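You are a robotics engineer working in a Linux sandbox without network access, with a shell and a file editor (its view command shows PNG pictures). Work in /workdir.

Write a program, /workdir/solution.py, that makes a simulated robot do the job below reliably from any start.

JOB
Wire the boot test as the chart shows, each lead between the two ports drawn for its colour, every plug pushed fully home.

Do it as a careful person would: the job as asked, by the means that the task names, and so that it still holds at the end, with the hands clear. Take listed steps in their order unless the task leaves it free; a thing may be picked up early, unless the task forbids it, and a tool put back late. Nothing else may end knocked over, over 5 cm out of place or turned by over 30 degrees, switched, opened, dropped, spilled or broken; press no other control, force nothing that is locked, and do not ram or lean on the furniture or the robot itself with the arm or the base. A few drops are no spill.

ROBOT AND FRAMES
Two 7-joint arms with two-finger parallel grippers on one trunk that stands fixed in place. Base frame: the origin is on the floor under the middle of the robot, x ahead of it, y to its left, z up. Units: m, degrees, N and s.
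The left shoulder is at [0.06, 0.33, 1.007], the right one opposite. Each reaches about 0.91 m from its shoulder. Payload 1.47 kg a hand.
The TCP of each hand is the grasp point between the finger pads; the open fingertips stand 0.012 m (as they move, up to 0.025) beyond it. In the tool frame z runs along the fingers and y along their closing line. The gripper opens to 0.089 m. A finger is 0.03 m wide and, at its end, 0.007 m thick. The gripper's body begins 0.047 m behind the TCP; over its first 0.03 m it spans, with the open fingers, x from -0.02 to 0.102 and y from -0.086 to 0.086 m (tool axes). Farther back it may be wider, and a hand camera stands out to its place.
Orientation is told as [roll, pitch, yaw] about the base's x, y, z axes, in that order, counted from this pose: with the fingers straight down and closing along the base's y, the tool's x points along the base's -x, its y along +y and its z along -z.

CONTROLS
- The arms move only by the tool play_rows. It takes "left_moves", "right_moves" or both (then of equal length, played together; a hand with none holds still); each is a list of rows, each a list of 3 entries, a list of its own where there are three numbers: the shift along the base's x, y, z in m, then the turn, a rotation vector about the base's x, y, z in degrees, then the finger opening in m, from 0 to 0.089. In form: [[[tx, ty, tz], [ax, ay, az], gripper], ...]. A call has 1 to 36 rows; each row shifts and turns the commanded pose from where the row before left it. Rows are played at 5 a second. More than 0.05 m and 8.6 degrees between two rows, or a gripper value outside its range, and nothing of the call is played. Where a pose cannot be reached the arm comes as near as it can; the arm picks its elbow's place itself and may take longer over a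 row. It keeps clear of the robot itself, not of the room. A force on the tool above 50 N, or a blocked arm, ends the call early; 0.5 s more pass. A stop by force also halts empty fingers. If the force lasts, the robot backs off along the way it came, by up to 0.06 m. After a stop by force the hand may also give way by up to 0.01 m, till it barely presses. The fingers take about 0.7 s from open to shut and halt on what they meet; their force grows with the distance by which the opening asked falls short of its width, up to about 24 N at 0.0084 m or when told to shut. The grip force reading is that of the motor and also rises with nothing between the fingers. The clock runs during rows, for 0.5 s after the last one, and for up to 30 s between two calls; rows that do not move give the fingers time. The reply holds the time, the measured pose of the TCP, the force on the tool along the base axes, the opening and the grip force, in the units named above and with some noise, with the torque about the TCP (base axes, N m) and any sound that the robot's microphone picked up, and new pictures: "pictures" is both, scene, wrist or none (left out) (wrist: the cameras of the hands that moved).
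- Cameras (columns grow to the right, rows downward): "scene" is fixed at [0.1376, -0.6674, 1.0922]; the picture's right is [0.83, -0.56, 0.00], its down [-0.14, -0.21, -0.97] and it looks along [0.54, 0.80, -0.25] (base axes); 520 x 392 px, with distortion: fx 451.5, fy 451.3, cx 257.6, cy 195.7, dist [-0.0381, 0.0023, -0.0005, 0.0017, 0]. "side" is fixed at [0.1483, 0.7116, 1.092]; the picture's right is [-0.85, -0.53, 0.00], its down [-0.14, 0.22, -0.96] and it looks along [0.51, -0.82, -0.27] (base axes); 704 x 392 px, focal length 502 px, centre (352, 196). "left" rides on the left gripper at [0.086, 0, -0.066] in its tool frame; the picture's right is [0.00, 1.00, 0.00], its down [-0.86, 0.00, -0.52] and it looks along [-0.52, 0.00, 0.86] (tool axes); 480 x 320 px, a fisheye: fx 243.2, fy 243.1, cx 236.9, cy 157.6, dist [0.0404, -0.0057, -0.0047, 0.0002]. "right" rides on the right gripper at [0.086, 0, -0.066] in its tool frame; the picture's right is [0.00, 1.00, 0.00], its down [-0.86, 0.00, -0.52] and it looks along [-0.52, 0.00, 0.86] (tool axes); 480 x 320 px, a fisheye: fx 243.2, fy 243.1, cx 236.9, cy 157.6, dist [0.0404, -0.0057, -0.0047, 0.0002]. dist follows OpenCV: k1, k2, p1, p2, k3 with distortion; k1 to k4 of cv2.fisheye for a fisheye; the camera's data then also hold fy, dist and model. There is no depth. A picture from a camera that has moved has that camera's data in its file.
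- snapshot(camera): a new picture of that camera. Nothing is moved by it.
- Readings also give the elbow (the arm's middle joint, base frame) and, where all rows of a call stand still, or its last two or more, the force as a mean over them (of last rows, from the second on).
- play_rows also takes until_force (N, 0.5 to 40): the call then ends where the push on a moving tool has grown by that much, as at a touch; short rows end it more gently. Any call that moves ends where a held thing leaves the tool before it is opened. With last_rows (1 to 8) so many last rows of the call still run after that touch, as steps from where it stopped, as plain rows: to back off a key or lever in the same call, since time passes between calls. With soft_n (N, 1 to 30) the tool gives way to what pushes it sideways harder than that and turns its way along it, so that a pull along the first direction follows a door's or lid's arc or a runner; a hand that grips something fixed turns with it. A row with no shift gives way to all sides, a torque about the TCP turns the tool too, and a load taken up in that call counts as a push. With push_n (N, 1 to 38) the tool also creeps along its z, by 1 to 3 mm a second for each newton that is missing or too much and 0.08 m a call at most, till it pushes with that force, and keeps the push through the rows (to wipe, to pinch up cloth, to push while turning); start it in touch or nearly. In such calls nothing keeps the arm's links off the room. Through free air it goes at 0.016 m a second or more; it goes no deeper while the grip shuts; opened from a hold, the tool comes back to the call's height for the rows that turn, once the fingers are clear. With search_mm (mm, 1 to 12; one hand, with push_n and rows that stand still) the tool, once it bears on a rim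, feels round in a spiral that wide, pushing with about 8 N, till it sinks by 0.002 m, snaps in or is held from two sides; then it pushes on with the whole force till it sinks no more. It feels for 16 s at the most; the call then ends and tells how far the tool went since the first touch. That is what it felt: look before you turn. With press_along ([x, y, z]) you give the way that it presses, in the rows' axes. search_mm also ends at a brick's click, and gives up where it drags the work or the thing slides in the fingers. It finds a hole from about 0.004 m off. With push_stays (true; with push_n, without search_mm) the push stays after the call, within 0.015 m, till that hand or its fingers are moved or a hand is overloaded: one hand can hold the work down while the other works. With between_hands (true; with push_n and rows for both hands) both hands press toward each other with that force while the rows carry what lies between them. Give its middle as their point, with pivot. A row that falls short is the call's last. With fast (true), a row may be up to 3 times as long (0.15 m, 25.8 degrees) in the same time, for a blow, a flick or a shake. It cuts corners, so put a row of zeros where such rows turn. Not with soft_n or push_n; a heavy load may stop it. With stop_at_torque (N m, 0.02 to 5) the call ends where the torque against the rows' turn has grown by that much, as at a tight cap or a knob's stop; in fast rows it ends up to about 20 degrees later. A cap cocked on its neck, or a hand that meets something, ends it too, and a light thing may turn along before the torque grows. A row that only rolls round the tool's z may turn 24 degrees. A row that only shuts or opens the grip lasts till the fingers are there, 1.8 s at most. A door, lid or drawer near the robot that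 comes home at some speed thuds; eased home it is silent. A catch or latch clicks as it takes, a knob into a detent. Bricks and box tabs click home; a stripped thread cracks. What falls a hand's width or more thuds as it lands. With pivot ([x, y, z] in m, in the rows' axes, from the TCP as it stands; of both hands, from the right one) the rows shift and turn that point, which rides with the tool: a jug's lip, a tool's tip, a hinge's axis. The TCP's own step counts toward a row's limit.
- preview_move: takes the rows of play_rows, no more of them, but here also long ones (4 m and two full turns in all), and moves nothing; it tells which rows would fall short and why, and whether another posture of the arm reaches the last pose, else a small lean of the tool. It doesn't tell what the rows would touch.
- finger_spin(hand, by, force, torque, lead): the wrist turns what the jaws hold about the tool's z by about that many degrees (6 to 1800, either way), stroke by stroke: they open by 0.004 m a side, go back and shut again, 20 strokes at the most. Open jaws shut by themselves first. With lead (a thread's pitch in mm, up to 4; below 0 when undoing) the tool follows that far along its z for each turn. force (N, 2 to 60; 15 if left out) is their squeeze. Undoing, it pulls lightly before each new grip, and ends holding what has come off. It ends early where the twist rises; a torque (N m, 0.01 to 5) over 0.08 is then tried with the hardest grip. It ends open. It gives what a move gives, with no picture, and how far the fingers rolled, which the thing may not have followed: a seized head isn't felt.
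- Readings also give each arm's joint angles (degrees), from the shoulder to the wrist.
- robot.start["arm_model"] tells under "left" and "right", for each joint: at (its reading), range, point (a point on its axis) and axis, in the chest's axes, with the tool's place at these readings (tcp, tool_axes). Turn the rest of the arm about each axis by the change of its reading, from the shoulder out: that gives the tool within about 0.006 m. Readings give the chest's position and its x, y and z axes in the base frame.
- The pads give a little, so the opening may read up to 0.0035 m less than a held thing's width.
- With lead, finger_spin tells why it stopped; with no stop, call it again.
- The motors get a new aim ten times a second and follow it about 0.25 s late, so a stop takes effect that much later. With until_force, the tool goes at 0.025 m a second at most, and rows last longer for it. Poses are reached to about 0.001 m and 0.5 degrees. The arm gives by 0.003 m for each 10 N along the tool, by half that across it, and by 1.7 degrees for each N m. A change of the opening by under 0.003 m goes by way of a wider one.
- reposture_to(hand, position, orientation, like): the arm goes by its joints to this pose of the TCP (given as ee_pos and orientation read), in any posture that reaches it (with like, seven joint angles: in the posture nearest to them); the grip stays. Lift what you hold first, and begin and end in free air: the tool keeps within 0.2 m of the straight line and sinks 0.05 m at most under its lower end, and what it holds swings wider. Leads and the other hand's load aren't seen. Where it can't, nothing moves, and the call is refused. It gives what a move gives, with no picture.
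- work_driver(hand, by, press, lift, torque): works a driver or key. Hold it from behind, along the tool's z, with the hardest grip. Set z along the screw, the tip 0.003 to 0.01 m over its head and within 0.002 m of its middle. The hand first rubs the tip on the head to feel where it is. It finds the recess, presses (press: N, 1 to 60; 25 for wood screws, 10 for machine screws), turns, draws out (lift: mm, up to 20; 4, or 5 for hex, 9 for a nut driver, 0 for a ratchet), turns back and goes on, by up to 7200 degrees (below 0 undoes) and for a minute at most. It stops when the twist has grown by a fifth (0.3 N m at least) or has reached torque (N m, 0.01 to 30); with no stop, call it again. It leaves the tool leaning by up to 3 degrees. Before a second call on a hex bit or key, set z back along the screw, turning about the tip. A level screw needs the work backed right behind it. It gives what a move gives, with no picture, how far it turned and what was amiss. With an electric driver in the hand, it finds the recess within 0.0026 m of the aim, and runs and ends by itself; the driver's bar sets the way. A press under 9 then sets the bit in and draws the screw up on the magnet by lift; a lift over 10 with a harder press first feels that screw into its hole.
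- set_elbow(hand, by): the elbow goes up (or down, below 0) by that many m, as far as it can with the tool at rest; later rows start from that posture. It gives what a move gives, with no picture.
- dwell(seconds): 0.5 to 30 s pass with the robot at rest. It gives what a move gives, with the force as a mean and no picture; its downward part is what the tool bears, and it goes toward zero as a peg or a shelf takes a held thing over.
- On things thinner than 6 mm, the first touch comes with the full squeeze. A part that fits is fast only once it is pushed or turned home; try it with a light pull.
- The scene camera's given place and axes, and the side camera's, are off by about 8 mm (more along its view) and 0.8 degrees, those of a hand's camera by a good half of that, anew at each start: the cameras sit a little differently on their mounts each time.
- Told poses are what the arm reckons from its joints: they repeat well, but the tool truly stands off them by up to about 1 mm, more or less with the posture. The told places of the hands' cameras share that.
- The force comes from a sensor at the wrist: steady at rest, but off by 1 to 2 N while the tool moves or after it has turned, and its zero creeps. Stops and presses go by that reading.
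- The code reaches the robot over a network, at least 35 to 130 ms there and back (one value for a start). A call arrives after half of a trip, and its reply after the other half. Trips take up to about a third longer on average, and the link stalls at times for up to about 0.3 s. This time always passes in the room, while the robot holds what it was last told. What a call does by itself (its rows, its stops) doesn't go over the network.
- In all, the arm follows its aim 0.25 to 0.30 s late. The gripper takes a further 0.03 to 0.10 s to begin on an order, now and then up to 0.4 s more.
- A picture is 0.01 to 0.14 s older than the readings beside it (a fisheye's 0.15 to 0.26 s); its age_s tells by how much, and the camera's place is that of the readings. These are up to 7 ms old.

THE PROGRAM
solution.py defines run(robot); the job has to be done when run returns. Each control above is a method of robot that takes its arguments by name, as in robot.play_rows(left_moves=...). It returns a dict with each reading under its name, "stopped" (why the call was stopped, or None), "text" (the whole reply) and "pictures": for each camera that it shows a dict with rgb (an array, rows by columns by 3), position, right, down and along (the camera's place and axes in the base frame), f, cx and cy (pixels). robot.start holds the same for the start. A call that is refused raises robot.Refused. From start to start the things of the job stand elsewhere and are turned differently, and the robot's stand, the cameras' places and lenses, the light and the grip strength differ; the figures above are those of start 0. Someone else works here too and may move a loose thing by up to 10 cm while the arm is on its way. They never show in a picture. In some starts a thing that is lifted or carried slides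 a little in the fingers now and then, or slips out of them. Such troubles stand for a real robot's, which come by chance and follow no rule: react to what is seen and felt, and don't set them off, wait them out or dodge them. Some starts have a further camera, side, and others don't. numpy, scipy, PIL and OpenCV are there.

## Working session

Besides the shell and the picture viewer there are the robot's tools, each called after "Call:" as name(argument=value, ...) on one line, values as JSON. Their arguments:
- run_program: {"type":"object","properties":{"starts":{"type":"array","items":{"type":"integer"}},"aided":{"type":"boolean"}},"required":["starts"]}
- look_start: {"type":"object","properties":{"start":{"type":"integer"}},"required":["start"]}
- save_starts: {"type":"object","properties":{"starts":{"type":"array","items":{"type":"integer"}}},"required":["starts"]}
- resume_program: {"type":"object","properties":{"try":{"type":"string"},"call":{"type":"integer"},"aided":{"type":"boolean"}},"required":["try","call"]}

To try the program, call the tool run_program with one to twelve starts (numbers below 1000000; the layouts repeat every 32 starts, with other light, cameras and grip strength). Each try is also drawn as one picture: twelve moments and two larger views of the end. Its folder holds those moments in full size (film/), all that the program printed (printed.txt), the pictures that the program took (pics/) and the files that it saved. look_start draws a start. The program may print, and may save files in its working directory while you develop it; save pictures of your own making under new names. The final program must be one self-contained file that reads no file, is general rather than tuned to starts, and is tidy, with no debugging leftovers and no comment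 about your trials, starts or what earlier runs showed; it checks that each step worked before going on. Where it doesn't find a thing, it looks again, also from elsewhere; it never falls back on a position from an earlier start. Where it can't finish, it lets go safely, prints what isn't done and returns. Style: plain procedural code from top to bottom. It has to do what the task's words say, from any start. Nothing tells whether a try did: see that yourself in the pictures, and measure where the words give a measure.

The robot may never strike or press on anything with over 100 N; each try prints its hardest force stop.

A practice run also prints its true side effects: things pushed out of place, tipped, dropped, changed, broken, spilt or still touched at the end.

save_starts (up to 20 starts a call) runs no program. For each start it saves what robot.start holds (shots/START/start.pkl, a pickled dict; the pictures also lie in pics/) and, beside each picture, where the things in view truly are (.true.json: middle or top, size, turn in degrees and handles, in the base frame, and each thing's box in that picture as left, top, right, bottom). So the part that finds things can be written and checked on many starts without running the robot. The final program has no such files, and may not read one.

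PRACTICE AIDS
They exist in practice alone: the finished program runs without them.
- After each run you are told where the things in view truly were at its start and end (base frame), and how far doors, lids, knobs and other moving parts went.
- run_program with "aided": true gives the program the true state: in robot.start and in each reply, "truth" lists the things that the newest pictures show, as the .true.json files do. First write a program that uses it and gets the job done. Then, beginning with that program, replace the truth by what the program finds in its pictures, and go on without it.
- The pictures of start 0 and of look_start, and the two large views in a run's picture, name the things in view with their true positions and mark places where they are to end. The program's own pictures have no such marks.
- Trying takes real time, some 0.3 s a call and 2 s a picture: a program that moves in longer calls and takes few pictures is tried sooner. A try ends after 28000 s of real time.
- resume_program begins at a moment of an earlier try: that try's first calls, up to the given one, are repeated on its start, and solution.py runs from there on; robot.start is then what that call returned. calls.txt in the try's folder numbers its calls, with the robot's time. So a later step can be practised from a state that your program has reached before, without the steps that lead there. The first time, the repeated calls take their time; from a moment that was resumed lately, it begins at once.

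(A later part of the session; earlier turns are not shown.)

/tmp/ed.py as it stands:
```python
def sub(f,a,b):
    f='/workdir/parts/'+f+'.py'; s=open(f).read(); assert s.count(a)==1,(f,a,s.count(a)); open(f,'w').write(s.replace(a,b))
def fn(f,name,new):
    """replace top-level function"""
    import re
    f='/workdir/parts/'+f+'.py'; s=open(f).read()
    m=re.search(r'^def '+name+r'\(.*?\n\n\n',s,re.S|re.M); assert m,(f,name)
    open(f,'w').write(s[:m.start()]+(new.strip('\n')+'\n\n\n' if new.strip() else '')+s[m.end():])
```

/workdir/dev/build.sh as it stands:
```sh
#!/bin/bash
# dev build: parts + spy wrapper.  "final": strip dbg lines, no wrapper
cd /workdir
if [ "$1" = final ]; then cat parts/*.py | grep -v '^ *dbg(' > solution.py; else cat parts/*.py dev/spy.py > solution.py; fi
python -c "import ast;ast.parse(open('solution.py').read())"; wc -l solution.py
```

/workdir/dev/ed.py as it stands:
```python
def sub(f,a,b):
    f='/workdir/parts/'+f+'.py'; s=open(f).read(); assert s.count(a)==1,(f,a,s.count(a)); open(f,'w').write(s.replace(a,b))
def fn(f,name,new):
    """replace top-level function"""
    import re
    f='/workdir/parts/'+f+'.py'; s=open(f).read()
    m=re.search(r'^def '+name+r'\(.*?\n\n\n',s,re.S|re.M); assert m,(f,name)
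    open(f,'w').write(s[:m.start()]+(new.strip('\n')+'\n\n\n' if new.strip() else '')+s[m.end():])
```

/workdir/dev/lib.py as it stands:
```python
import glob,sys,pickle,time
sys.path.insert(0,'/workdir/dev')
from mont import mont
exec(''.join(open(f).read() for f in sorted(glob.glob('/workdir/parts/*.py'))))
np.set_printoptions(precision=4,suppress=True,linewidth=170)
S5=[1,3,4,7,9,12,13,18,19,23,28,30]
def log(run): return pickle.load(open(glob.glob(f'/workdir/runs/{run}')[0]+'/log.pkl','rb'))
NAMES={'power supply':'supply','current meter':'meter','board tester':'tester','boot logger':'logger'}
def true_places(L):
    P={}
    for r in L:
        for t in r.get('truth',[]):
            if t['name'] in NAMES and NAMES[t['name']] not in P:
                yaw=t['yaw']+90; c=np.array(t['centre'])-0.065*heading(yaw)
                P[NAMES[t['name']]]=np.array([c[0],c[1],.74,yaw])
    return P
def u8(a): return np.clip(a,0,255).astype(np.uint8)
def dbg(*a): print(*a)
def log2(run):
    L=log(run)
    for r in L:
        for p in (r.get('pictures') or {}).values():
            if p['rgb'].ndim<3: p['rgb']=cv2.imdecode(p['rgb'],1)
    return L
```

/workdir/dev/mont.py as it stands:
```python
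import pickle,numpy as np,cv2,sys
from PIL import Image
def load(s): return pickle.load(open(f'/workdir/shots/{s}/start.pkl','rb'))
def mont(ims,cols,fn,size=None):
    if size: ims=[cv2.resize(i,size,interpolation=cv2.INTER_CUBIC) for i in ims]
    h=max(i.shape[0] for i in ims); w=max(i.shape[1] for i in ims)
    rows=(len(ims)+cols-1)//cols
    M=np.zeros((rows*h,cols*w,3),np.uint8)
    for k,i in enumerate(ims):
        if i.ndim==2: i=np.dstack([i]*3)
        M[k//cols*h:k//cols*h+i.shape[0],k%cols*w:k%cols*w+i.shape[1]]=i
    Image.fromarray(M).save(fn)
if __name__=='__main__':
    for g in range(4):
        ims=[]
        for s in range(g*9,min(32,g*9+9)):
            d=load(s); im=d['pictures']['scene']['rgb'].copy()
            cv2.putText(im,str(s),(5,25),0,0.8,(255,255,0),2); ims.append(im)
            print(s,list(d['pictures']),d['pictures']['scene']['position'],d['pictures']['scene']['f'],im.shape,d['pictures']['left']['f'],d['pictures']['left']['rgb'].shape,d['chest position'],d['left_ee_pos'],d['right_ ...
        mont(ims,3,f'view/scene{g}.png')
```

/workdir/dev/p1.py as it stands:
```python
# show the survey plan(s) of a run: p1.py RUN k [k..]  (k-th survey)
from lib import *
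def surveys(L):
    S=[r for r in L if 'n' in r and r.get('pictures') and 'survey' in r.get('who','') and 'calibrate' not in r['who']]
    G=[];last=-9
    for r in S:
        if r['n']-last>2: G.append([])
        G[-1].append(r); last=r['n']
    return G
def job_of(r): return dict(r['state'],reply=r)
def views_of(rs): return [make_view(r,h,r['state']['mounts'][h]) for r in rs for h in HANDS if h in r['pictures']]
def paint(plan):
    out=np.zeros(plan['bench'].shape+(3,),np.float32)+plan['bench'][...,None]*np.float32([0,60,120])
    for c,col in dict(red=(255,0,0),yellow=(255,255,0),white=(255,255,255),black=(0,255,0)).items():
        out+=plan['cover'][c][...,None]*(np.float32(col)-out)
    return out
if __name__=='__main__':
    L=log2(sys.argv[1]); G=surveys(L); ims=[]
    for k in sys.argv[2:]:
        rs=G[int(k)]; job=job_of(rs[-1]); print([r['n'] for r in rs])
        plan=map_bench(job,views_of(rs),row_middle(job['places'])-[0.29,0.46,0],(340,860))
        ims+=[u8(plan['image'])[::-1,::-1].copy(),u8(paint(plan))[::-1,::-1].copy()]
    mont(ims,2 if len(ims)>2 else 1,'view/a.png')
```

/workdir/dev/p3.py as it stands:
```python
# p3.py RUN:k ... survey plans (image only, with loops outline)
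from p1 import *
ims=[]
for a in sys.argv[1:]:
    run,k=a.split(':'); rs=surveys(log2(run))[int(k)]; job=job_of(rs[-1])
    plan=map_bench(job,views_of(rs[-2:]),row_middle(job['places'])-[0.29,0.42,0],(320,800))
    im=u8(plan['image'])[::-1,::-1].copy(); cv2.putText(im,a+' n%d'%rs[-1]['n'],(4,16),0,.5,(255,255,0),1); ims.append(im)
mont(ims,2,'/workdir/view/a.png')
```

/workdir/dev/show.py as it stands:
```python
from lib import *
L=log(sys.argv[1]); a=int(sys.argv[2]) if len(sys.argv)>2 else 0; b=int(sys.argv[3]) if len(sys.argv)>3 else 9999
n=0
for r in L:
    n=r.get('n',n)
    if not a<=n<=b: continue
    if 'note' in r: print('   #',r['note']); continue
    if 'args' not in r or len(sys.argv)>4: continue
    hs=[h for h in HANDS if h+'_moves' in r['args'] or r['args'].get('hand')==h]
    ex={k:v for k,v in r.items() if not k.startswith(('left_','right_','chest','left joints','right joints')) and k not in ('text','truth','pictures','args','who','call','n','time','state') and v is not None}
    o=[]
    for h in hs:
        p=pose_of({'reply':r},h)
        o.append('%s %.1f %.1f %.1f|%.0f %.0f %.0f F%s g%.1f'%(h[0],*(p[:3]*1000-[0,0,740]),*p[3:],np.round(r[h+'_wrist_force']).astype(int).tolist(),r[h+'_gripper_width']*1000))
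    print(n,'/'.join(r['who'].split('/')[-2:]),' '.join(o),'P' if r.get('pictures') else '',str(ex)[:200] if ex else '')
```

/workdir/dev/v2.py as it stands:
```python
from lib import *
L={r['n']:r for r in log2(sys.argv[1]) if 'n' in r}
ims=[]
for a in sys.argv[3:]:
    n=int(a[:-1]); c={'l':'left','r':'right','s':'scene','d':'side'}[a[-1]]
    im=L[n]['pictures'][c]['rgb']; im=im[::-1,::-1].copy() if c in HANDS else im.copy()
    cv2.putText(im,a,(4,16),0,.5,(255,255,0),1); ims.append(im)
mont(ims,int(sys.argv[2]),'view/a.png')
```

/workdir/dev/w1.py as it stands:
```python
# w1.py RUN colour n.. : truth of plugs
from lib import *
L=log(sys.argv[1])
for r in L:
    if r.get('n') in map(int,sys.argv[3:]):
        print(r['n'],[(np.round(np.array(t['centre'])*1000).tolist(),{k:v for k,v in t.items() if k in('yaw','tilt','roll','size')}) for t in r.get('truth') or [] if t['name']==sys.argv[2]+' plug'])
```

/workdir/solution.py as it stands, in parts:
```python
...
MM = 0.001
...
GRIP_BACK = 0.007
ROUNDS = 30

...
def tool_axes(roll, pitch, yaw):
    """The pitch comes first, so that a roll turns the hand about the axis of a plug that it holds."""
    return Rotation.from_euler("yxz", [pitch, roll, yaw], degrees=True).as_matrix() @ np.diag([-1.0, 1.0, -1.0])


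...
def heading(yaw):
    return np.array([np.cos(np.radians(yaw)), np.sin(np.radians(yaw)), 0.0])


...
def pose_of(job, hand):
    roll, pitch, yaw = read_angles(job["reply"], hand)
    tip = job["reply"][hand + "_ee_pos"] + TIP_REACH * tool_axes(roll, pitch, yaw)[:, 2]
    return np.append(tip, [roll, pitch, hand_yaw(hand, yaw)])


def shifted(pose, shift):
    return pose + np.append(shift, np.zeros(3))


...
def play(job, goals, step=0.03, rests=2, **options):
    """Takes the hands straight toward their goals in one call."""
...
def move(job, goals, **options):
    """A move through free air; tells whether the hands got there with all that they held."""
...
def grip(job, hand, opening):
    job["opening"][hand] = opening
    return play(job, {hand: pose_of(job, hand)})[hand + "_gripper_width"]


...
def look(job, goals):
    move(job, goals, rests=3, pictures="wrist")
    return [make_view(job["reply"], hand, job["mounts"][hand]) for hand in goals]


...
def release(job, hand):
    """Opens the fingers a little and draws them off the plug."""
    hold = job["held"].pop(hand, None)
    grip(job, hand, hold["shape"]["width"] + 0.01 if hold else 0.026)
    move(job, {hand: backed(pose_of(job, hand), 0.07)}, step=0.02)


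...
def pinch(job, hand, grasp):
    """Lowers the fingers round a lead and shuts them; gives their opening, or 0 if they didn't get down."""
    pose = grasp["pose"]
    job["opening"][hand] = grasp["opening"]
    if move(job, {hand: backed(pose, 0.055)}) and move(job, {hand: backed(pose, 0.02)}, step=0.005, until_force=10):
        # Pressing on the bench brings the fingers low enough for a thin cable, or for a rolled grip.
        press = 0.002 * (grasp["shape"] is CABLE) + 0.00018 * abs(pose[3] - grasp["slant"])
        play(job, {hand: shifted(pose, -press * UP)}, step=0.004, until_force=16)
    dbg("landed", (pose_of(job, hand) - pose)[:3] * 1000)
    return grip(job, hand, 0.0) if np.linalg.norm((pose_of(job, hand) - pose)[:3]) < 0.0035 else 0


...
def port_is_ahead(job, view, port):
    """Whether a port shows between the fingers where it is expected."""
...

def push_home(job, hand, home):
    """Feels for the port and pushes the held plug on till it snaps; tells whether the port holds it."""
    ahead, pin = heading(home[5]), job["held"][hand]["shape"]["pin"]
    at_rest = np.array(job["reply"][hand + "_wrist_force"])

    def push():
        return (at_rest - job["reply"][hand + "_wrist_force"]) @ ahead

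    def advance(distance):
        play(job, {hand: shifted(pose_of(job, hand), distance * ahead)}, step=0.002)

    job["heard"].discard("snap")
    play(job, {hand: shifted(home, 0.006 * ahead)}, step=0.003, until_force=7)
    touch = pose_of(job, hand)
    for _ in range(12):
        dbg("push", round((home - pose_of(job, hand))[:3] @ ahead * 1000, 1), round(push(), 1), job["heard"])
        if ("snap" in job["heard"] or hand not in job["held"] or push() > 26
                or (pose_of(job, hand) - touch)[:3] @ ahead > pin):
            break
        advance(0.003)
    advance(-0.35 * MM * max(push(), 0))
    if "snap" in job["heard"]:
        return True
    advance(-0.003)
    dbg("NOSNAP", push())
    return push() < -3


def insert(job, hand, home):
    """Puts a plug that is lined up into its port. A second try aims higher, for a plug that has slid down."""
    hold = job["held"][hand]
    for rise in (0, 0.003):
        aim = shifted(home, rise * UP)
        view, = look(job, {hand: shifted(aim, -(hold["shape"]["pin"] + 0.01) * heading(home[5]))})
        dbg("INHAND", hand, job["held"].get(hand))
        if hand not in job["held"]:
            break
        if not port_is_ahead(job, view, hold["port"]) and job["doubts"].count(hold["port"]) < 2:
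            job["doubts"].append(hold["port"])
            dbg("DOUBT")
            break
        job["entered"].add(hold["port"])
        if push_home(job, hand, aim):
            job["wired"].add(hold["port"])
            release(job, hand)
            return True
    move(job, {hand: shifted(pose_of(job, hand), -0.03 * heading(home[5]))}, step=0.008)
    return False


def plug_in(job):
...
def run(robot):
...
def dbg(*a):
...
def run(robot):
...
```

```bash
cd /workdir; python dev/show.py 018_start108 112 124 | cut -c1-170;  python dev/show.py 018_start108 150 210 notes | grep "inhand\|port\|push" | cut -c1-170; cd dev; python w1.py 018_start108 red 92 115 116 118 120 122;  python - <<'E'
from lib import *
L=log('018_start108'); T=true_places(L)
r=[r for r in L if r.get('n')==100][0]
print({n:((r['state']['places'][n]-T[n])*[1000,1000,1000,1]).round(1).tolist() for n in T})
E
```

```text
112 push_home/advance r 659.8 90.5 40.1|20 1 -0 F[-12, -4, 2] g12.0  
   # push 11.6 11.9 set()
113 push_home/advance r 661.0 92.2 38.6|20 1 0 F[-13, -2, 1] g12.0  
   # push 10.5 12.8 set()
114 push_home/advance r 661.6 92.7 36.8|20 1 0 F[-17, -3, 1] g12.0  
   # push 9.8 16.9 set()
115 push_home/advance r 662.3 93.5 34.8|20 1 0 F[-19, -2, -1] g12.0  
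   # push 9.1 18.8 set()
116 push_home/advance r 663.4 94.3 33.0|20 2 0 F[-21, -2, -2] g12.0  
   # push 8.1 20.6 set()
117 push_home/advance r 665.1 95.2 30.6|20 2 0 F[-22, -1, -4] g12.0  
   # push 6.4 21.7 set()
118 push_home/advance r 668.4 95.2 30.1|20 2 0 F[-21, 0, -5] g12.0  
   # push 3.1 20.6 set()
119 push_home/advance r 670.9 96.1 28.0|20 2 0 F[-21, 2, -7] g12.0  
   # push 0.6 20.3 set()
120 push_home/advance r 676.3 97.3 30.9|20 1 1 F[-17, 4, -6] g12.0  
   # push -4.8 16.3 set()
121 push_home/advance r 676.6 93.7 34.4|20 1 0 F[-9, 3, -4] g12.0  
122 push_home/advance r 674.5 92.1 34.6|20 1 0 F[-8, 1, -5] g12.0  
   # NOSNAP 7.2957
123 look/move r 652.1 86.9 50.6|20 -1 -0 F[0, 0, 0] g12.0 P 
124 look/move r 645.1 89.1 43.9|20 -0 -0 F[0, 0, 0] g12.0 P 
   # inhand right meter IN [20.0, -0.0, -0.0] [-13.1, -5.0, 14.0] -110.0 129 0.012
   # port meter IN 0.2616 [0.3627, -1.2935]
   # DOUBT
   # push 14.6 7.5 set()
   # push 14.6 13.1 set()
   # push 12.6 15.5 set()
   # push 11.5 18.5 set()
   # push 10.4 20.1 set()
   # push 8.6 21.0 set()
   # push 5.7 19.4 set()
   # push 3.5 20.5 set()
   # push 1.5 20.6 set()
   # push -0.7 22.9 set()
   # push -1.7 34.1 set()
   # inhand left meter IN [0.0, -0.0, 0.0] [-12.4, -0.1, 9.0] -110.0 128 0.012
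   # port meter IN 0.2587 [-1.7192, -1.0138]
   # inhand left meter IN [-0.0, 0.0, 0.0] [-1.9, -0.3, 4.7] -90.0 99 0.0137
   # port meter IN 0.6066 [-1.1408, 0.5327]
   # push 12.4 1.3 set()
   # push 12.2 8.1 set()
   # push 12.1 15.5 set()
   # push 11.5 17.8 set()
   # push 10.4 20.0 set()
   # push 8.6 20.4 set()
   # push 6.8 21.8 set()
   # push 3.9 20.2 set()
   # push 1.7 20.6 set()
   # push -0.9 22.2 set()
   # push -2.0 29.1 set()
   # inhand left meter IN [0.0, -0.0, 0.0] [-12.8, 0.5, 9.8] -110.0 128 0.012
   # port meter IN 0.2322 [-2.8624, -1.7356]
   # push -2.3 -0.1 set()
   # push -2.5 5.9 set()
   # push -4.6 7.7 set()
   # push -6.1 11.1 set()
   # push -6.2 17.2 set()
   # push -6.3 29.0 set()
92 [([633.0, 217.0, 746.0], {'size': [0.014, 0.012, 0.046], 'yaw': 2.0, 'tilt': 90}), ([671.0, -111.0, 750.0], {'size': [0.014, 0.012, 0.046], 'yaw': -166.0, 'tilt': 92})]
115 [([693.0, 167.0, 782.0], {'size': [0.014, 0.012, 0.046], 'yaw': -90.0, 'tilt': 90}), ([679.0, 90.0, 783.0], {'size': [0.014, 0.012, 0.046], 'yaw': -96.0, 'tilt': 102})]
116 [([693.0, 167.0, 782.0], {'size': [0.014, 0.012, 0.046], 'yaw': -90.0, 'tilt': 90}), ([679.0, 91.0, 783.0], {'size': [0.014, 0.012, 0.046], 'yaw': -98.0, 'tilt': 105})]
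118 [([693.0, 167.0, 782.0], {'size': [0.014, 0.012, 0.046], 'yaw': -90.0, 'tilt': 90}), ([681.0, 91.0, 782.0], {'size': [0.014, 0.012, 0.046], 'yaw': -103.0, 'tilt': 114})]
120 [([693.0, 167.0, 782.0], {'size': [0.014, 0.012, 0.046], 'yaw': -90.0, 'tilt': 90}), ([684.0, 92.0, 785.0], {'size': [0.014, 0.012, 0.046], 'yaw': -108.0, 'tilt': 127})]
122 [([693.0, 167.0, 782.0], {'size': [0.014, 0.012, 0.046], 'yaw': -90.0, 'tilt': 90}), ([682.0, 87.0, 789.0], {'size': [0.014, 0.012, 0.046], 'yaw': -109.0, 'tilt': 128})]
{'supply': [-0.6, -0.5, -0.8, -0.1], 'meter': [-0.4, -0.4, -0.8, 0.1], 'logger': [-0.1, -0.6, -0.8, 0.2], 'tester': [0.0, -0.3, -0.8, 0.2]}
```

```bash
cd /workdir; python dev/show.py 018_start108 87 92 | cut -c1-170; python dev/show.py 018_start108 108 111 | cut -c1-170;  python dev/show.py 018_start108 139 150 notes | cut -c1-170;  python dev/show.py 018_start108 180 191 | cut -c1-170; cd dev; python w1.py 018_start108 red 108 109 110 111 142 143 144 145 148 181 182 183 184 187 | sed "s/'size': \[0.014, 0.012, 0.046\], //g"; cd ..; python dev/show.py 018_start108 220 700 notes | grep "inhand" | grep -v " 128 \| 127 \| 129 " | cut -c1-170; python dev/v2.py 018_start108 4 92r 108r 124r 142l 148l 180l 187l 187s 2>&1 | tail -1
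```

```text
87 cruise/move r 643.1 -92.7 124.4|26 -0 -78 F[1, 0, -1] g50.1  
88 look/move r 642.3 -92.9 64.7|26 -0 -78 F[1, 1, -1] g50.1 P 
   # close right [([0.6728, -0.1059, 0.7457], -74.8, 0.94)]
   # grasp ([26.0, 0.0, -75.0], 0, 0.021, 52)
89 pinch/move r 646.0 -99.2 56.4|26 0 -75 F[1, 0, 0] g20.7  
90 pinch/move r 659.7 -96.1 24.8|26 -0 -74 F[0, 0, 0] g20.7  
91 take/pinch r 669.3 -92.9 7.1|26 0 -75 F[-3, 0, 6] g20.7  
   # landed [0.6816, 0.5888, 0.225]
92 pinch/grip r 669.4 -93.3 5.2|26 0 -75 F[-2, 0, 4] g12.3  
108 line_up/move r 620.6 89.4 40.7|20 -0 0 F[0, -2, 3] g12.3  
109 look/move r 646.3 89.6 41.3|20 0 0 F[0, -2, 3] g12.3 P 
   # inhand right meter IN [20.0, 0.0, 0.0] [-3.4, -2.6, 4.7] -91.0 92 0.0123
   # port meter IN 0.6885 [-0.6929, -0.3711]
110 insert/push_home r 659.2 89.9 41.5|20 0 -0 F[-1, -1, 0] g12.0  {'stopped': "stopped in row 8 (right hand): the force on the tool changed by as much as was asked; the 
   # push 12.3 1.1 set()
111 push_home/advance r 659.4 89.8 41.6|20 1 -0 F[-8, -3, 2] g12.0  
   # push 12.1 8.1 set()
   # close left [([0.581, 0.0538, 0.7457], -29.3, 0.89)]
   # grasp ([0.0, 0.0, -29.0], 0, 0.026, -11)
   # landed [1.1102, -0.1272, 1.0663]
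   # inhand left meter IN [0.0, 0.0, 0.0] [-1.4, 0.2, 3.4] -90.0 97 0.0137
   # port meter IN 0.6109 [-0.0787, -0.0609]
   # push 14.9 0.8 set()
   # push 14.6 7.5 set()
180 pinch/move l 575.6 62.1 54.1|0 -0 -28 F[0, 0, -1] g25.5  
181 pinch/move l 575.7 62.9 19.0|0 -0 -28 F[0, 0, 0] g25.5  
182 take/pinch l 576.0 62.5 0.2|0 0 -28 F[-1, 1, 3] g25.5  
   # landed [0.3673, -0.0572, 0.9663]
183 pinch/grip l 576.4 62.4 0.2|0 0 -28 F[0, 0, 3] g13.7  
184 raise_hands/move l 575.3 62.2 68.3|-0 0 -28 F[0, 0, 0] g13.7  
185 line_up/move l 598.4 89.8 81.2|0 -0 0 F[0, 0, 0] g13.7  
186 line_up/move l 628.4 89.1 36.2|0 -0 0 F[0, 0, 0] g13.7  
187 look/move l 651.7 90.2 36.3|-0 0 0 F[0, 0, 0] g13.7 P 
   # inhand left meter IN [-0.0, 0.0, 0.0] [-1.9, -0.3, 4.7] -90.0 99 0.0137
   # port meter IN 0.6066 [-1.1408, 0.5327]
188 insert/push_home l 665.9 88.6 35.8|0 -0 0 F[-2, 0, 0] g13.7  {'stopped': "stopped in row 7 (left hand): the force on the tool changed by as much as was asked; the com
   # push 12.4 1.3 set()
189 push_home/advance l 666.1 88.6 35.9|0 0 0 F[-8, 1, 3] g13.7  
   # push 12.2 8.1 set()
190 push_home/advance l 666.2 88.5 35.3|0 1 0 F[-16, 2, 5] g13.7  
   # push 12.1 15.5 set()
191 push_home/advance l 666.9 88.6 33.5|0 1 0 F[-18, 3, 4] g13.7  
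   # push 11.5 17.8 set()
108 [([693.0, 167.0, 782.0], {'yaw': -90.0, 'tilt': 90}), ([639.0, 87.0, 786.0], {'yaw': -91.0, 'tilt': 93})]
109 [([693.0, 167.0, 782.0], {'yaw': -90.0, 'tilt': 90}), ([664.0, 87.0, 786.0], {'yaw': -91.0, 'tilt': 92})]
110 [([693.0, 167.0, 782.0], {'yaw': -90.0, 'tilt': 90}), ([677.0, 88.0, 787.0], {'yaw': -92.0, 'tilt': 93})]
111 [([693.0, 167.0, 782.0], {'yaw': -90.0, 'tilt': 90}), ([677.0, 88.0, 787.0], {'yaw': -92.0, 'tilt': 93})]
142 [([693.0, 167.0, 782.0], {'yaw': -90.0, 'tilt': 90}), ([587.0, 51.0, 749.0], {'yaw': -119.0, 'tilt': 97})]
143 [([693.0, 167.0, 782.0], {'yaw': -90.0, 'tilt': 90}), ([587.0, 51.0, 749.0], {'yaw': -119.0, 'tilt': 97})]
144 [([693.0, 167.0, 782.0], {'yaw': -90.0, 'tilt': 90}), ([587.0, 51.0, 749.0], {'yaw': -119.0, 'tilt': 97})]
145 [([693.0, 167.0, 782.0], {'yaw': -90.0, 'tilt': 90}), ([586.0, 51.0, 817.0], {'yaw': -119.0, 'tilt': 97})]
148 [([693.0, 167.0, 782.0], {'yaw': -90.0, 'tilt': 90}), ([665.0, 90.0, 785.0], {'yaw': -90.0, 'tilt': 97})]
181 [([693.0, 166.0, 782.0], {'yaw': -90.0, 'tilt': 90}), ([587.0, 56.0, 750.0], {'yaw': -119.0, 'tilt': 99})]
182 [([693.0, 166.0, 782.0], {'yaw': -90.0, 'tilt': 90}), ([587.0, 56.0, 750.0], {'yaw': -119.0, 'tilt': 99})]
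183 [([693.0, 166.0, 782.0], {'yaw': -90.0, 'tilt': 90}), ([587.0, 57.0, 750.0], {'yaw': -118.0, 'tilt': 99})]
184 [([693.0, 166.0, 782.0], {'yaw': -90.0, 'tilt': 90}), ([587.0, 57.0, 818.0], {'yaw': -118.0, 'tilt': 99})]
187 [([693.0, 166.0, 782.0], {'yaw': -90.0, 'tilt': 90}), ([664.0, 90.0, 786.0], {'yaw': -90.0, 'tilt': 99})]
   # inhand left meter IN [-0.0, 0.0, -0.0] [-2.7, 0.7, 6.2] -90.0 103 0.0137
   # inhand left meter IN [0.0, -0.0, 0.0] [-12.9, -0.2, 12.6] -112.0 135 0.012
   # inhand left meter IN [0.0, 0.0, 0.0] [-2.9, 0.4, 6.7] -111.0 105 0.0137
   # inhand left meter IN [-0.0, -0.0, 0.0] [-11.6, 0.1, 14.0] -130.0 131 0.0137
   # inhand left meter IN [0.0, 0.0, 0.0] [-4.5, 0.7, 8.1] -106.0 107 0.0132
   # inhand left meter IN [-0.0, 0.0, 0.0] [-12.4, -0.1, 14.8] -113.0 138 0.012
   # inhand left meter IN [-0.0, 0.0, 0.0] [-5.2, 0.6, 8.1] -103.0 108 0.0123
   # inhand left meter IN [0.0, -0.0, 0.0] [-11.9, 1.0, 15.9] -113.0 135 0.012
   # inhand left meter IN [-0.0, 0.0, 0.0] [-4.8, 1.0, 8.6] -103.0 108 0.0129
   # inhand left meter IN [0.0, -0.0, 0.0] [-13.0, 0.1, 15.6] -113.0 136 0.012
   # inhand left meter IN [0.0, -0.0, -0.0] [-4.3, 0.6, 7.8] -106.0 108 0.0132
   # inhand left meter IN [0.0, 0.0, 0.0] [-12.5, -0.2, 16.6] -113.0 138 0.012
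   # inhand left meter IN [0.0, -0.0, 0.0] [-4.3, 0.2, 8.6] -106.0 108 0.0132
   # inhand left meter IN [0.0, 0.0, 0.0] [-11.7, -0.4, 15.2] -113.0 136 0.012
   # inhand left meter IN [0.0, 0.0, 0.0] [-5.1, -0.2, 7.7] -104.0 107 0.0129
   # inhand left meter IN [0.0, -0.0, 0.0] [-12.2, 0.2, 15.1] -111.0 131 0.012
   # inhand left meter IN [0.0, -0.0, 0.0] [-5.1, 0.4, 8.1] -106.0 108 0.0132
   # inhand left meter IN [0.0, 0.0, 0.0] [-12.6, 0.4, 15.6] -113.0 135 0.012
   # inhand left meter IN [-0.0, 0.0, 0.0] [-4.3, -0.2, 8.7] -105.0 108 0.0132
   # inhand left meter IN [0.0, -0.0, 0.0] [-12.0, 0.2, 15.1] -113.0 135 0.012
   # inhand left meter IN [0.0, 0.0, -0.0] [-3.9, 0.2, 8.7] -107.0 108 0.0132
   # inhand left meter IN [0.0, -0.0, 0.0] [-12.7, 0.8, 15.1] -113.0 136 0.012
KeyError: 'right'
```

```bash
cd /workdir/dev; cat > u1.py <<'E'
# u1.py RUNGLOB: push stats
from lib import *
import os,re,collections
S=collections.defaultdict(list)
for d in sorted(glob.glob('/workdir/runs/'+sys.argv[1])):
    if 'start108' in d and '018' in d or '017_start86' in d: continue
    cur=None
    for r in log(os.path.basename(d)):
        t=r.get('note','')
        if t.startswith('inhand'):
            e=eval(re.findall(r'\[[^]]*\]',t)[1]); cur=dict(run=d[-11:],e=e,tilt=float(t.split()[-2]),p=[],snap=False); S['DATA' if 'DATA' in t else 'BAN'].append(cur)
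        elif t.startswith('PRESS'): cur=None
        elif t.startswith('push') and cur: cur['p'].append([float(x) for x in t.split()[1:3]]); cur['snap']='snap' in t
for k,v in S.items():
    v=[c for c in v if c['p']]; ok=[c for c in v if c['snap']]
    q=lambda a:np.percentile(a,[0,2,50,98,100]).round(1)
    print(k,len(v),len(ok),'touch',q([c['p'][0][0] for c in ok]),'peak before snap',q([max([p[1] for p in c['p'][:-1]] or [0]) for c in ok]),'n',q([len(c['p']) for c in ok]))
    print('  e',[q([c['e'][i] for c in ok]) for i in range(3)],q([c['tilt'] for c in ok]))
    for c in v:
        if not c['snap'] or c['p'][0][0]>8 or len(c['p'])>6: print('  ',c['run'],c['e'],c['tilt'],c['snap'],c['p'][:8])
E
python u1.py '01[3-8]*'
```

```text
BAN 338 336 touch [ 1.9  2.7  4.5 14.1 15.3] peak before snap [ 4.6  5.8  9.8 12.7 18.4] n [4. 4. 4. 7. 8.]
  e [array([-2.2, -1.6, -0.2,  1.5,  2.2]), array([-1.7, -1.1,  0. ,  1. ,  1.6]), array([-1.4, -1.1,  0.6,  2.3,  3.5])] [82. 89. 90. 91. 92.]
   013_start12 [0.3, -0.1, -0.3] 90.0 True [[14.8, 1.5], [11.6, 2.5], [8.6, 3.0], [6.6, 3.8], [5.2, 7.3], [2.2, 8.3], [0.0, 10.7]]
   013_start14 [-1.5, 0.4, 3.0] 82.0 True [[12.1, -0.3], [9.6, 2.5], [8.1, 6.4], [5.4, 5.8], [4.6, 11.0], [2.7, 12.5], [-0.5, 11.0], [-2.9, 23.3]]
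   013_start17 [0.7, 0.3, -0.6] 90.0 True [[14.5, 0.2], [11.7, 2.0], [8.7, 2.6], [6.5, 3.8], [5.0, 7.4], [2.2, 8.5], [0.1, 10.7]]
   013_start17 [-1.1, 0.4, -0.2] 90.0 True [[11.7, -1.2], [9.8, 0.5], [6.8, 1.4], [4.3, 2.6], [3.2, 6.4], [1.9, 9.5], [-2.8, 9.1]]
   013_start19 [-0.8, -0.1, 0.7] 90.0 True [[13.7, -1.4], [11.7, 0.5], [8.0, 1.1], [6.2, 3.1], [4.7, 6.9], [1.7, 6.9], [-0.2, 10.2]]
   013_start20 [-1.0, 0.4, 0.7] 90.0 True [[14.1, 0.4], [11.8, 2.1], [9.4, 3.0], [6.8, 3.4], [5.1, 8.4], [4.0, 10.5], [-0.7, 11.9]]
   014_start26 [-0.1, 1.0, -0.3] 91.0 True [[13.8, 0.8], [11.5, 2.1], [7.6, 2.8], [6.3, 5.1], [4.7, 8.4], [2.3, 8.0], [-0.2, 9.7]]
   014_start27 [-0.8, 0.7, -0.8] 90.0 True [[14.4, 0.1], [12.0, 1.4], [9.5, 2.7], [7.1, 3.3], [5.7, 7.0], [2.7, 7.9], [0.5, 8.8]]
   014_start28 [-0.9, 0.4, 0.7] 90.0 True [[13.4, 2.4], [10.3, 4.2], [8.1, 4.3], [5.5, 6.9], [4.4, 9.2], [1.7, 9.8], [-0.9, 9.9]]
   014_start30 [-0.0, -0.8, -0.0] 84.0 True [[14.0, -0.1], [11.4, 3.1], [9.0, 4.6], [6.9, 4.8], [6.3, 11.1], [4.0, 11.5], [-0.1, 8.6]]
   014_start31 [0.5, -0.5, -0.9] 90.0 True [[14.4, 1.3], [14.2, 6.4], [13.8, 12.8], [6.9, 2.3], [5.0, 6.4], [3.8, 10.6], [0.0, 8.8]]
   016_start71 [-0.1, -0.5, -1.3] 90.0 True [[15.3, 0.9], [15.1, 6.7], [14.7, 13.4], [6.6, 2.6], [5.7, 5.5], [4.1, 9.3], [1.1, 9.3], [-0.7, 11.8]]
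   016_start71 [0.2, -0.1, -1.3] 90.0 True [[14.5, 0.5], [11.8, 2.0], [9.0, 2.6], [6.1, 4.9], [5.2, 7.9], [2.4, 8.1], [0.0, 10.4]]
   016_start71 [1.3, 0.1, -1.2] 83.0 False [[17.1, 1.0], [16.8, 6.7], [16.6, 14.8], [16.2, 22.8], [15.1, 24.2], [13.1, 25.7], [11.4, 26.9]]
   016_start71 [-2.9, 0.3, 1.5] 90.0 False [[12.0, 0.9], [11.8, 7.5], [11.8, 14.4], [11.1, 20.8], [9.0, 18.6], [8.7, 25.1], [7.5, 27.4]]
   016_start72 [-1.3, -0.0, 0.2] 90.0 True [[13.0, -0.4], [10.5, 1.4], [7.8, 1.4], [5.6, 3.1], [4.0, 7.8], [1.2, 6.8], [-0.6, 12.0]]
   016_start75 [0.2, -1.1, -1.4] 90.0 True [[14.1, 0.4], [14.1, 4.9], [9.1, 2.5], [6.4, 3.7], [5.4, 6.1], [3.8, 9.9], [-0.1, 7.9]]
   017_start71 [-0.1, 0.3, -1.0] 90.0 True [[14.0, 0.1], [12.0, 2.9], [9.1, 2.9], [6.9, 4.9], [5.1, 7.8], [2.0, 8.2]]
   017_start77 [-0.8, -0.5, 1.0] 88.0 True [[13.3, -1.0], [10.2, 0.2], [8.1, 0.4], [5.5, 3.3], [4.2, 5.8], [1.4, 5.2], [-1.2, 7.6]]
   017_start85 [-1.2, 0.8, -0.2] 90.0 True [[12.9, 1.5], [9.3, 2.5], [7.5, 3.0], [4.8, 4.5], [3.7, 7.7], [0.3, 8.4], [-1.7, 10.9]]
   018_start96 [-1.0, -0.7, -0.7] 90.0 True [[13.4, -0.5], [11.5, 1.0], [8.0, 2.0], [5.9, 3.8], [4.3, 7.9], [0.9, 6.7], [-0.6, 10.4]]
DATA 112 112 touch [ 0.8  1.5  4.4  8.7 10.2] peak before snap [ 5.   6.7  9.9 13.3 14.8] n [4. 4. 4. 6. 6.]
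  e [array([-3.5, -3.3, -1.2,  1.3,  2. ]), array([-1.4, -1.2, -0. ,  1.2,  1.8]), array([-2.1, -1.2,  0.6,  2.1,  2.8])] [83. 87. 90. 94. 97.]
   013_start19 [-0.8, -0.0, 1.2] 90.0 True [[8.5, 0.1], [6.8, 2.8], [5.0, 6.4], [3.9, 9.6], [-0.2, 8.7]]
   014_start22 [1.3, -1.2, 0.5] 90.0 True [[8.5, -1.3], [8.4, 4.1], [7.6, 8.9], [6.0, 11.0], [3.6, 11.6], [1.2, 13.1]]
   014_start25 [-2.3, 0.9, 1.0] 87.0 True [[10.2, -0.2], [8.7, 6.5], [6.4, 5.9], [4.6, 10.4], [3.0, 12.7], [0.0, 12.9]]
   014_start29 [-0.2, -0.1, 1.1] 90.0 True [[8.3, 4.9], [6.7, 7.7], [5.4, 11.7], [3.4, 14.8], [0.6, 14.5], [-1.0, 17.9]]
   014_start31 [-0.0, -0.3, -0.9] 90.0 True [[8.9, 0.2], [6.9, 3.2], [5.3, 6.3], [4.1, 10.2], [0.4, 8.0]]
   016_start69 [-1.4, 0.1, 0.6] 92.0 True [[8.7, -0.0], [6.9, 3.1], [5.4, 5.9], [4.0, 9.1], [0.3, 7.9]]
   016_start72 [-0.2, 0.1, -0.2] 90.0 True [[8.5, 0.8], [7.0, 3.5], [5.3, 6.9], [3.9, 10.8], [0.4, 9.3]]
   016_start73 [-0.5, 0.6, 1.8] 83.0 True [[8.5, -1.1], [7.2, 2.2], [5.4, 6.4], [4.3, 10.1], [0.9, 8.2]]
   017_start78 [-1.2, 0.2, 1.2] 90.0 True [[8.1, -0.7], [6.5, 1.9], [4.7, 4.8], [3.7, 8.0], [0.3, 7.5]]
```

```bash
cd /workdir; python dev/show.py 018_start92 89 95 | cut -c1-200 | grep -v "lead [ywb]"; python dev/show.py 018_start103 18 23 | cut -c1-150;  python dev/show.py 018_start93 71 76 | cut -c1-150; cd dev; python w1.py 018_start103 black 19 22 23;  python w1.py 018_start93 red 72 75 76; python p3.py 018_start92:3 018_start103:0 018_start93:2 018_start108:3
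```

```text
89 look/move l 474.8 241.7 109.5|0 8 20 F[1, 0, 0] g88.8 r 474.5 -258.0 109.5|0 8 -20 F[1, -1, 0] g88.8 P 
   # lead red [([-27.0, 144.0], 86, 0.94), ([-40.0, -169.0], -92, 0.91)] {'l': ([-30.0, 0.0], 0, 0, 26), 'r': ([16.0, 0.0], 0, 0, 12)}
   # hinder bw rb wb wy cross 
   # HANDLE red None lr
90 cruise/move l 537.8 251.5 124.6|-30 -0 86 F[0, 0, 0] g50.0  
91 look/move l 537.9 251.8 64.8|-30 0 86 F[0, -1, 1] g50.0 P 
   # close left [([0.571, 0.2571, 0.7461], 86.8, 0.91)]
   # grasp ([-30.0, 0.0, 87.0], 0, 0.021, 26)
92 pinch/move l 542.0 251.6 55.3|-30 0 87 F[0, -1, 0] g20.9  
93 pinch/move l 558.6 250.4 26.7|-30 0 87 F[0, 0, 0] g20.9  
94 take/pinch l 568.1 250.4 4.1|-29 -0 86 F[-3, 0, 5] g21.6  
   # landed [-0.9096, 0.1407, -4.2194]
   # WIDTH 0 0
95 release/grip l 568.3 250.2 5.1|-30 -0 86 F[0, 0, 2] g26.5  
18 cruise/move r 486.2 -336.6 124.3|26 -0 -106 F[0, 0, 0] g50.0  
19 look/move r 485.9 -337.0 65.7|26 0 -106 F[0, 0, 0] g50.0 P 
   # close right [([0.5124, -0.3517, 0.746], -110.7, 0.93)]
   # grasp ([26.0, 0.0, -111.0], 0, 0.021, 22)
20 pinch/move r 491.8 -335.7 57.4|26 -0 -111 F[0, 0, 0] g20.7  
21 pinch/move r 506.1 -341.9 25.2|26 0 -111 F[0, 0, 0] g20.7  
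22 take/pinch r 512.3 -344.9 7.3|26 0 -111 F[-1, 0, 2] g20.7  {'stopped': "stopped in row 9 (right hand): the force on the tool changed by as much as 
   # landed [-1.8091, 0.0079, 0.1218]
23 pinch/grip r 514.6 -345.0 10.7|26 0 -111 F[-2, 0, 10] g0.0  
   # WIDTH 0.0 0
71 cruise/move r 542.1 -128.5 126.6|26 0 -84 F[0, 0, 0] g49.9  
72 look/move r 542.3 -129.1 66.3|26 0 -85 F[0, 0, 0] g49.9 P 
   # close right [([0.5701, -0.1354, 0.747], -81.9, 0.88)]
   # grasp ([26.0, 0.0, -82.0], 0, 0.021, 22)
73 pinch/move r 544.3 -131.3 57.1|26 -0 -82 F[0, 0, 0] g20.9  
74 pinch/move r 560.3 -130.2 26.1|26 -0 -82 F[0, 0, 0] g20.9  
75 take/pinch r 567.3 -128.4 6.7|26 0 -82 F[-2, -2, 6] g20.9  
   # landed [-0.9355, 0.2174, -1.44]
76 pinch/grip r 568.9 -128.5 8.6|26 0 -82 F[-2, -1, 8] g9.2  
   # WIDTH 0.0092 0
19 [([631.0, 117.0, 746.0], {'size': [0.014, 0.012, 0.046], 'yaw': -14.0, 'tilt': 90}), ([510.0, -360.0, 746.0], {'size': [0.014, 0.012, 0.046], 'yaw': 166.0, 'tilt': 90})]
22 [([631.0, 117.0, 746.0], {'size': [0.014, 0.012, 0.046], 'yaw': -14.0, 'tilt': 90}), ([510.0, -360.0, 746.0], {'size': [0.014, 0.012, 0.046], 'yaw': 166.0, 'tilt': 90})]
23 [([631.0, 117.0, 746.0], {'size': [0.014, 0.012, 0.046], 'yaw': -14.0, 'tilt': 90}), ([512.0, -360.0, 746.0], {'size': [0.014, 0.012, 0.046], 'yaw': 159.0, 'tilt': 90})]
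72 [([525.0, 186.0, 746.0], {'size': [0.014, 0.012, 0.046], 'yaw': 9.0, 'tilt': 90}), ([572.0, -143.0, 746.0], {'size': [0.014, 0.012, 0.046], 'yaw': -172.0, 'tilt': 90})]
75 [([525.0, 186.0, 746.0], {'size': [0.014, 0.012, 0.046], 'yaw': 9.0, 'tilt': 90}), ([572.0, -143.0, 746.0], {'size': [0.014, 0.012, 0.046], 'yaw': -172.0, 'tilt': 90})]
76 [([525.0, 186.0, 746.0], {'size': [0.014, 0.012, 0.046], 'yaw': 9.0, 'tilt': 90}), ([572.0, -143.0, 747.0], {'size': [0.014, 0.012, 0.046], 'yaw': -172.0, 'tilt': 90})]
```

View /workdir/view/a.png

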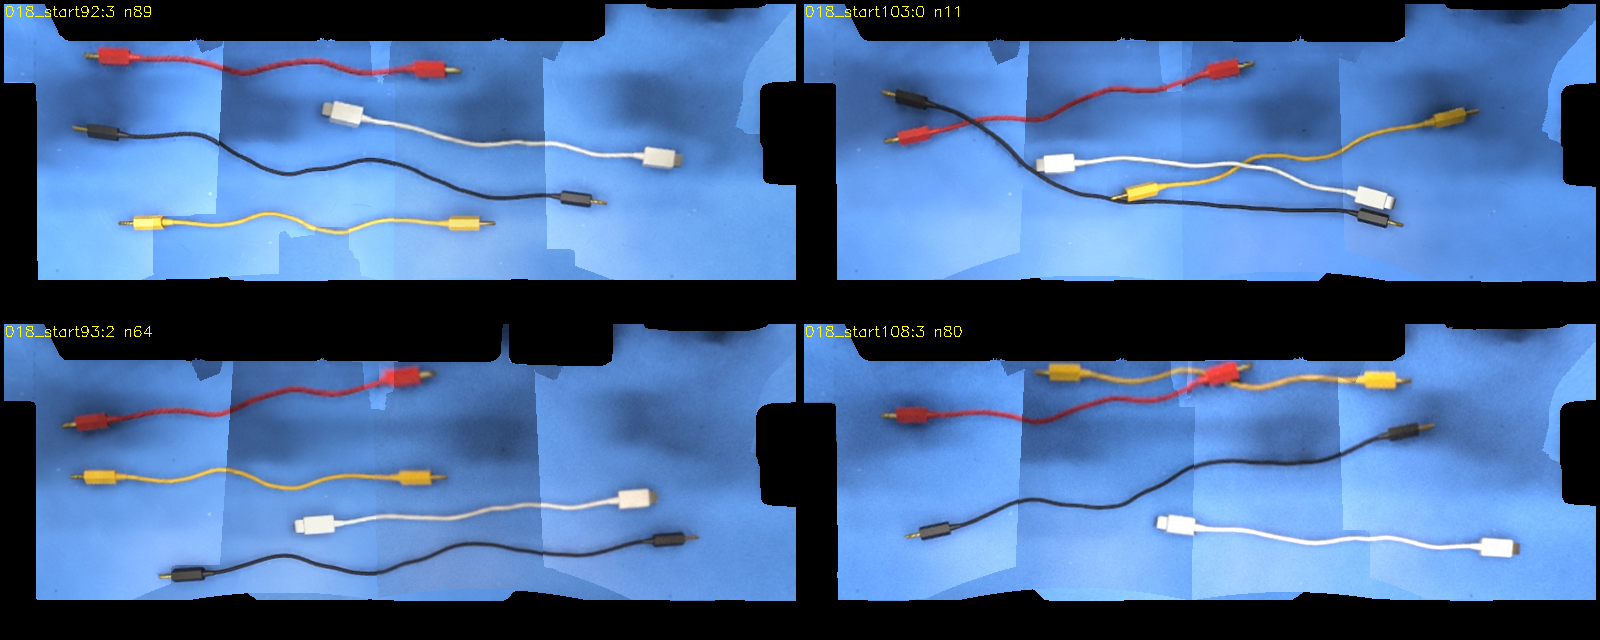

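```bash
cd /workdir/dev; python - <<'E'
from ed import *
fn('i_handling','push_home','''def push_home(job, hand, home):
    """Pushes the held plug on in small steps till it snaps or is blocked; tells whether the port holds it."""
    ahead, pin = heading(home[5]), job["held"][hand]["shape"]["pin"]
    at_rest = np.array(job["reply"][hand + "_wrist_force"])

    def push():
        return (at_rest - job["reply"][hand + "_wrist_force"]) @ ahead

    def short():
        return (home - pose_of(job, hand))[:3] @ ahead

    def advance(distance):
        give = 0.15 * MM * (job["reply"][hand + "_wrist_force"] - at_rest + push() * ahead)
        play(job, {hand: shifted(pose_of(job, hand), distance * ahead + give)}, step=0.002)

    job["heard"].discard("snap")
    play(job, {hand: shifted(home, 0.006 * ahead)}, step=0.003, until_force=7)
    deepest = short() - pin - 0.002
    for _ in range(12):
        dbg("push", round(short() * 1000, 1), round(push(), 1), job["heard"])
        blocked = push() > (11 if short() > 0.009 else 20)
        if "snap" in job["heard"] or hand not in job["held"] or blocked or short() < deepest:
            break
        advance(0.003)
    advance(-0.35 * MM * max(push(), 0))
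    if "snap" in job["heard"]:
        return True
    advance(-0.003)
    dbg("NOSNAP", push())
    return push() < -3
''')
fn('i_handling','insert','''def insert(job, hand, home):
    """Puts a plug that is lined up into its port; if it meets the panel, it feels for the port round that spot."""
    port = job["held"][hand]["port"]
    clear = -(job["held"][hand]["shape"]["pin"] + 0.01) * heading(home[5])
    view, = look(job, {hand: shifted(home, clear)})
    dbg("INHAND", hand, job["held"].get(hand))
    if port_is_ahead(job, view, port) or job["doubts"].count(port) >= 2:
        job["entered"].add(port)
        for aside, down in FEELS:
            aim = shifted(home, MM * tool_axes(*home[3:]) @ [0, aside, down])
            if hand not in job["held"] or not move(job, {hand: shifted(aim, clear)}, step=0.008):
                break
            if push_home(job, hand, aim):
                job["wired"].add(port)
                release(job, hand)
                return True
    else:
        dbg("DOUBT")
        job["doubts"].append(port)
    move(job, {hand: shifted(pose_of(job, hand), clear)}, step=0.008)
    return False
''')
sub('i_handling','''    return grip(job, hand, 0.0) if np.linalg.norm((pose_of(job, hand) - pose)[:3]) < 0.0035 else 0''','''    off = pose_of(job, hand) - pose
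    return grip(job, hand, 0.0) if max(np.linalg.norm(off[:2]), off[2]) < 0.0035 else 0''')
sub('a_head','''ROUNDS = 30''','''# Where a plug feels for its port, in mm beside and below the aim: it may sit high or low in the fingers.
FEELS = [(0, 0), (0, 3.5), (0, -3.5), (0, 7), (3, 1.5), (-3, 1.5), (0, -7), (0, 10.5)]
ROUNDS = 30''')
E
cat > resume.sh <<'E'
#!/bin/bash
# resume.sh RUN n 'code' : dev build whose run() restores the logged job state and runs code
cd /workdir; dev/build.sh
python - "$@" <<'P'
import sys,pickle,base64
L=pickle.load(open(f'/workdir/runs/{sys.argv[1]}/log.pkl','rb'))
S={n:[r for r in L if r.get('n')==n][0] for n in map(int,sys.argv[2].split(','))}
S={r['time']:r['state'] for r in S.values()}
open('solution.py','a').write(f'''
def _run(robot):
    import base64
    S = _pk.loads(base64.b64decode({base64.b64encode(pickle.dumps(S))!r}))
    job = dict(S[min(S, key=lambda t: abs(t - robot.start["time"]))], robot=robot, reply=robot.start); dbg("JOB", job)
    {sys.argv[3]}
    print(sorted(job["wired"]))
''')
P
E
chmod +x resume.sh; ./resume.sh 018_start108 108,186,232 '(hand, hold), = job["held"].items(); print(insert(job, hand, home_pose(job, hand, hold)))'; cd ..; python dev/show.py 018_start108 230 234 | cut -c1-120
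```

```text
1422 solution.py
230 raise_hands/move l 578.0 64.1 68.7|0 0 -26 F[0, 0, 0] g13.7  
231 line_up/move l 596.9 88.1 81.6|-0 -0 -0 F[0, 0, 0] g13.7  
232 line_up/move l 626.9 90.7 36.1|0 -0 0 F[0, 0, 0] g13.7  
233 look/move l 649.8 89.3 36.0|-0 0 -0 F[0, 0, 0] g13.7 P 
   # inhand left meter IN [-0.0, 0.0, -0.0] [-2.7, 0.7, 6.2] -90.0 103 0.0137
   # port meter IN 0.5705 [-1.0308, 0.693]
234 insert/push_home l 665.7 89.6 36.8|0 0 -0 F[-1, 0, 0] g13.7  {'stopped': "stopped in row 7 (left hand): the force on
   # push 11.0 0.8 set()
```

Call:
resume_program(try="018_start108", call=108, aided=true)

```text
start 108: the program crashed; ended at 245 s after 0 calls; force stops 0; side effects: bt red lead b is still touched; picture: runs/019_start108/film.png
truly, at the start (base frame, m): red lead middle [0.644, 0.052, 0.743]; red plug middle [0.633, 0.217, 0.746], turned 1.0 degrees; red plug middle [0.673, -0.111, 0.75], turned -165.0 degrees; yellow lead middle [0.672, -0.102, 0.742]; yellow plug middle [0.675, 0.064, 0.746], turned -1.0 degrees; yellow plug middle [0.668, -0.268, 0.746], turned 179.0 degrees; white lead middle [0.626, -0.04, 0.742]; white plug middle [0.607, 0.122, 0.744], turned 8.0 degrees; white plug middle [0.649, -0.2, 0.744], turned -169.0 degrees; black lead middle [0.574, -0.056, 0.742]; black plug middle [0.584, 0.189, 0.746], turned -2.0 degrees; black plug middle [0.564, -0.302, 0.746], turned 178.0 degrees; power supply middle [0.765, 0.195, 0.795], turned -90.0 degrees; current meter middle [0.765, 0.062, 0.788], turned -90.0 degrees
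truly, at the end (base frame, m): red lead middle [0.577, 0.142, 0.769]; red plug middle [0.693, 0.167, 0.782], turned -90.0 degrees; red plug middle [0.639, 0.087, 0.786], turned -91.0 degrees; yellow lead middle [0.672, -0.102, 0.742]; yellow plug middle [0.675, 0.065, 0.746], turned -2.0 degrees; yellow plug middle [0.668, -0.268, 0.746], turned 178.0 degrees; white lead middle [0.51, -0.217, 0.742]; white plug middle [0.524, -0.055, 0.744], turned -7.0 degrees; white plug middle [0.501, -0.379, 0.744], turned 176.0 degrees; black lead middle [0.568, -0.048, 0.742]; black plug middle [0.517, 0.194, 0.746], turned 12.0 degrees; black plug middle [0.618, -0.29, 0.746], turned -168.0 degrees; current meter middle [0.765, 0.062, 0.788], turned -90.0 degrees; power supply middle [0.765, 0.195, 0.795], turned -90.0 degrees; back rest middle [0.725, 0.425, 0.79], turned -90.0 degrees; board tester middle [0.765, -0.091, 0.782], turned -90.0 degrees
truly, parts that move: brown mailer left inner wall turns from 90 (shut) to 0 (open) degrees: -0 at the start, -0 to -0 on the way, -0 at the end; brown mailer left wall top turns from 90 (shut) to 0 (open) degrees: -0 at the start, -0 to -0 on the way, -0 at the end; brown mailer left front ear turns from 90 (shut) to 0 (open) degrees: -0 at the start, -0 to -0 on the way, -0 at the end; brown mailer left outer wall turns from 90 (shut) to 0 (open) degrees: -0 at the start, -0 to -0 on the way, -0 at the end
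Traceback (most recent call last):
  File "solution.py", line 1416, in run
    _run(_Spy(robot))
    ~~~~^^^^^^^^^^^^^
  File "solution.py", line 1428, in _run
    (hand, hold), = job["held"].items(); print(insert(job, hand, home_pose(job, hand, hold)))
                                               ~~~~~~^^^^^^^^^^^^^^^^^^^^^^^^^^^^^^^^^^^^^^^
  File "solution.py", line 1199, in insert
    clear = -(job["held"][hand]["shape"]["pin"] + 0.01) * heading(home[5])
                                                                  ~~~~^^^
TypeError: 'NoneType' object is not subscriptable
```

Call:
resume_program(try="018_start108", call=186, aided=true)

```text
start 108: the program ran to its end; ended at 425 s after 18 calls; force stops 0; side effects: none; picture: runs/020_start108/film.png
truly, at the start (base frame, m): red lead middle [0.644, 0.052, 0.743]; red plug middle [0.633, 0.217, 0.746], turned 1.0 degrees; red plug middle [0.673, -0.111, 0.75], turned -165.0 degrees; yellow lead middle [0.672, -0.102, 0.742]; yellow plug middle [0.675, 0.064, 0.746], turned -1.0 degrees; yellow plug middle [0.668, -0.268, 0.746], turned 179.0 degrees; white lead middle [0.626, -0.04, 0.742]; white plug middle [0.607, 0.122, 0.744], turned 8.0 degrees; white plug middle [0.649, -0.2, 0.744], turned -169.0 degrees; black lead middle [0.574, -0.056, 0.742]; black plug middle [0.584, 0.189, 0.746], turned -2.0 degrees; black plug middle [0.564, -0.302, 0.746], turned 178.0 degrees; power supply middle [0.765, 0.195, 0.795], turned -90.0 degrees; current meter middle [0.765, 0.062, 0.788], turned -90.0 degrees
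truly, at the end (base frame, m): red lead middle [0.599, 0.129, 0.792]; red plug middle [0.693, 0.166, 0.782], turned -90.0 degrees; red plug middle [0.687, 0.089, 0.782], turned -89.0 degrees; yellow lead middle [0.672, -0.102, 0.742]; yellow plug middle [0.675, 0.065, 0.746], turned -2.0 degrees; yellow plug middle [0.668, -0.268, 0.746], turned 178.0 degrees; white lead middle [0.51, -0.217, 0.742]; white plug middle [0.524, -0.055, 0.744], turned -7.0 degrees; white plug middle [0.501, -0.379, 0.744], turned 176.0 degrees; black lead middle [0.566, -0.048, 0.742]; black plug middle [0.516, 0.194, 0.746], turned 9.0 degrees; black plug middle [0.618, -0.29, 0.746], turned -168.0 degrees; current meter middle [0.766, 0.061, 0.788], turned -90.0 degrees; power supply middle [0.765, 0.195, 0.795], turned -90.0 degrees; address label middle [0.73, -0.385, 0.815], turned -90.0 degrees; brown mailer left inner wall middle [0.597, -0.477, 0.741], turned to -0.0 degrees (shut 90.0, open 0.0)
truly, parts that move: brown mailer left inner wall turns from 90 (shut) to 0 (open) degrees: -0 at the start, -0 to -0 on the way, -0 at the end
True
['meter IN', 'supply +']
```

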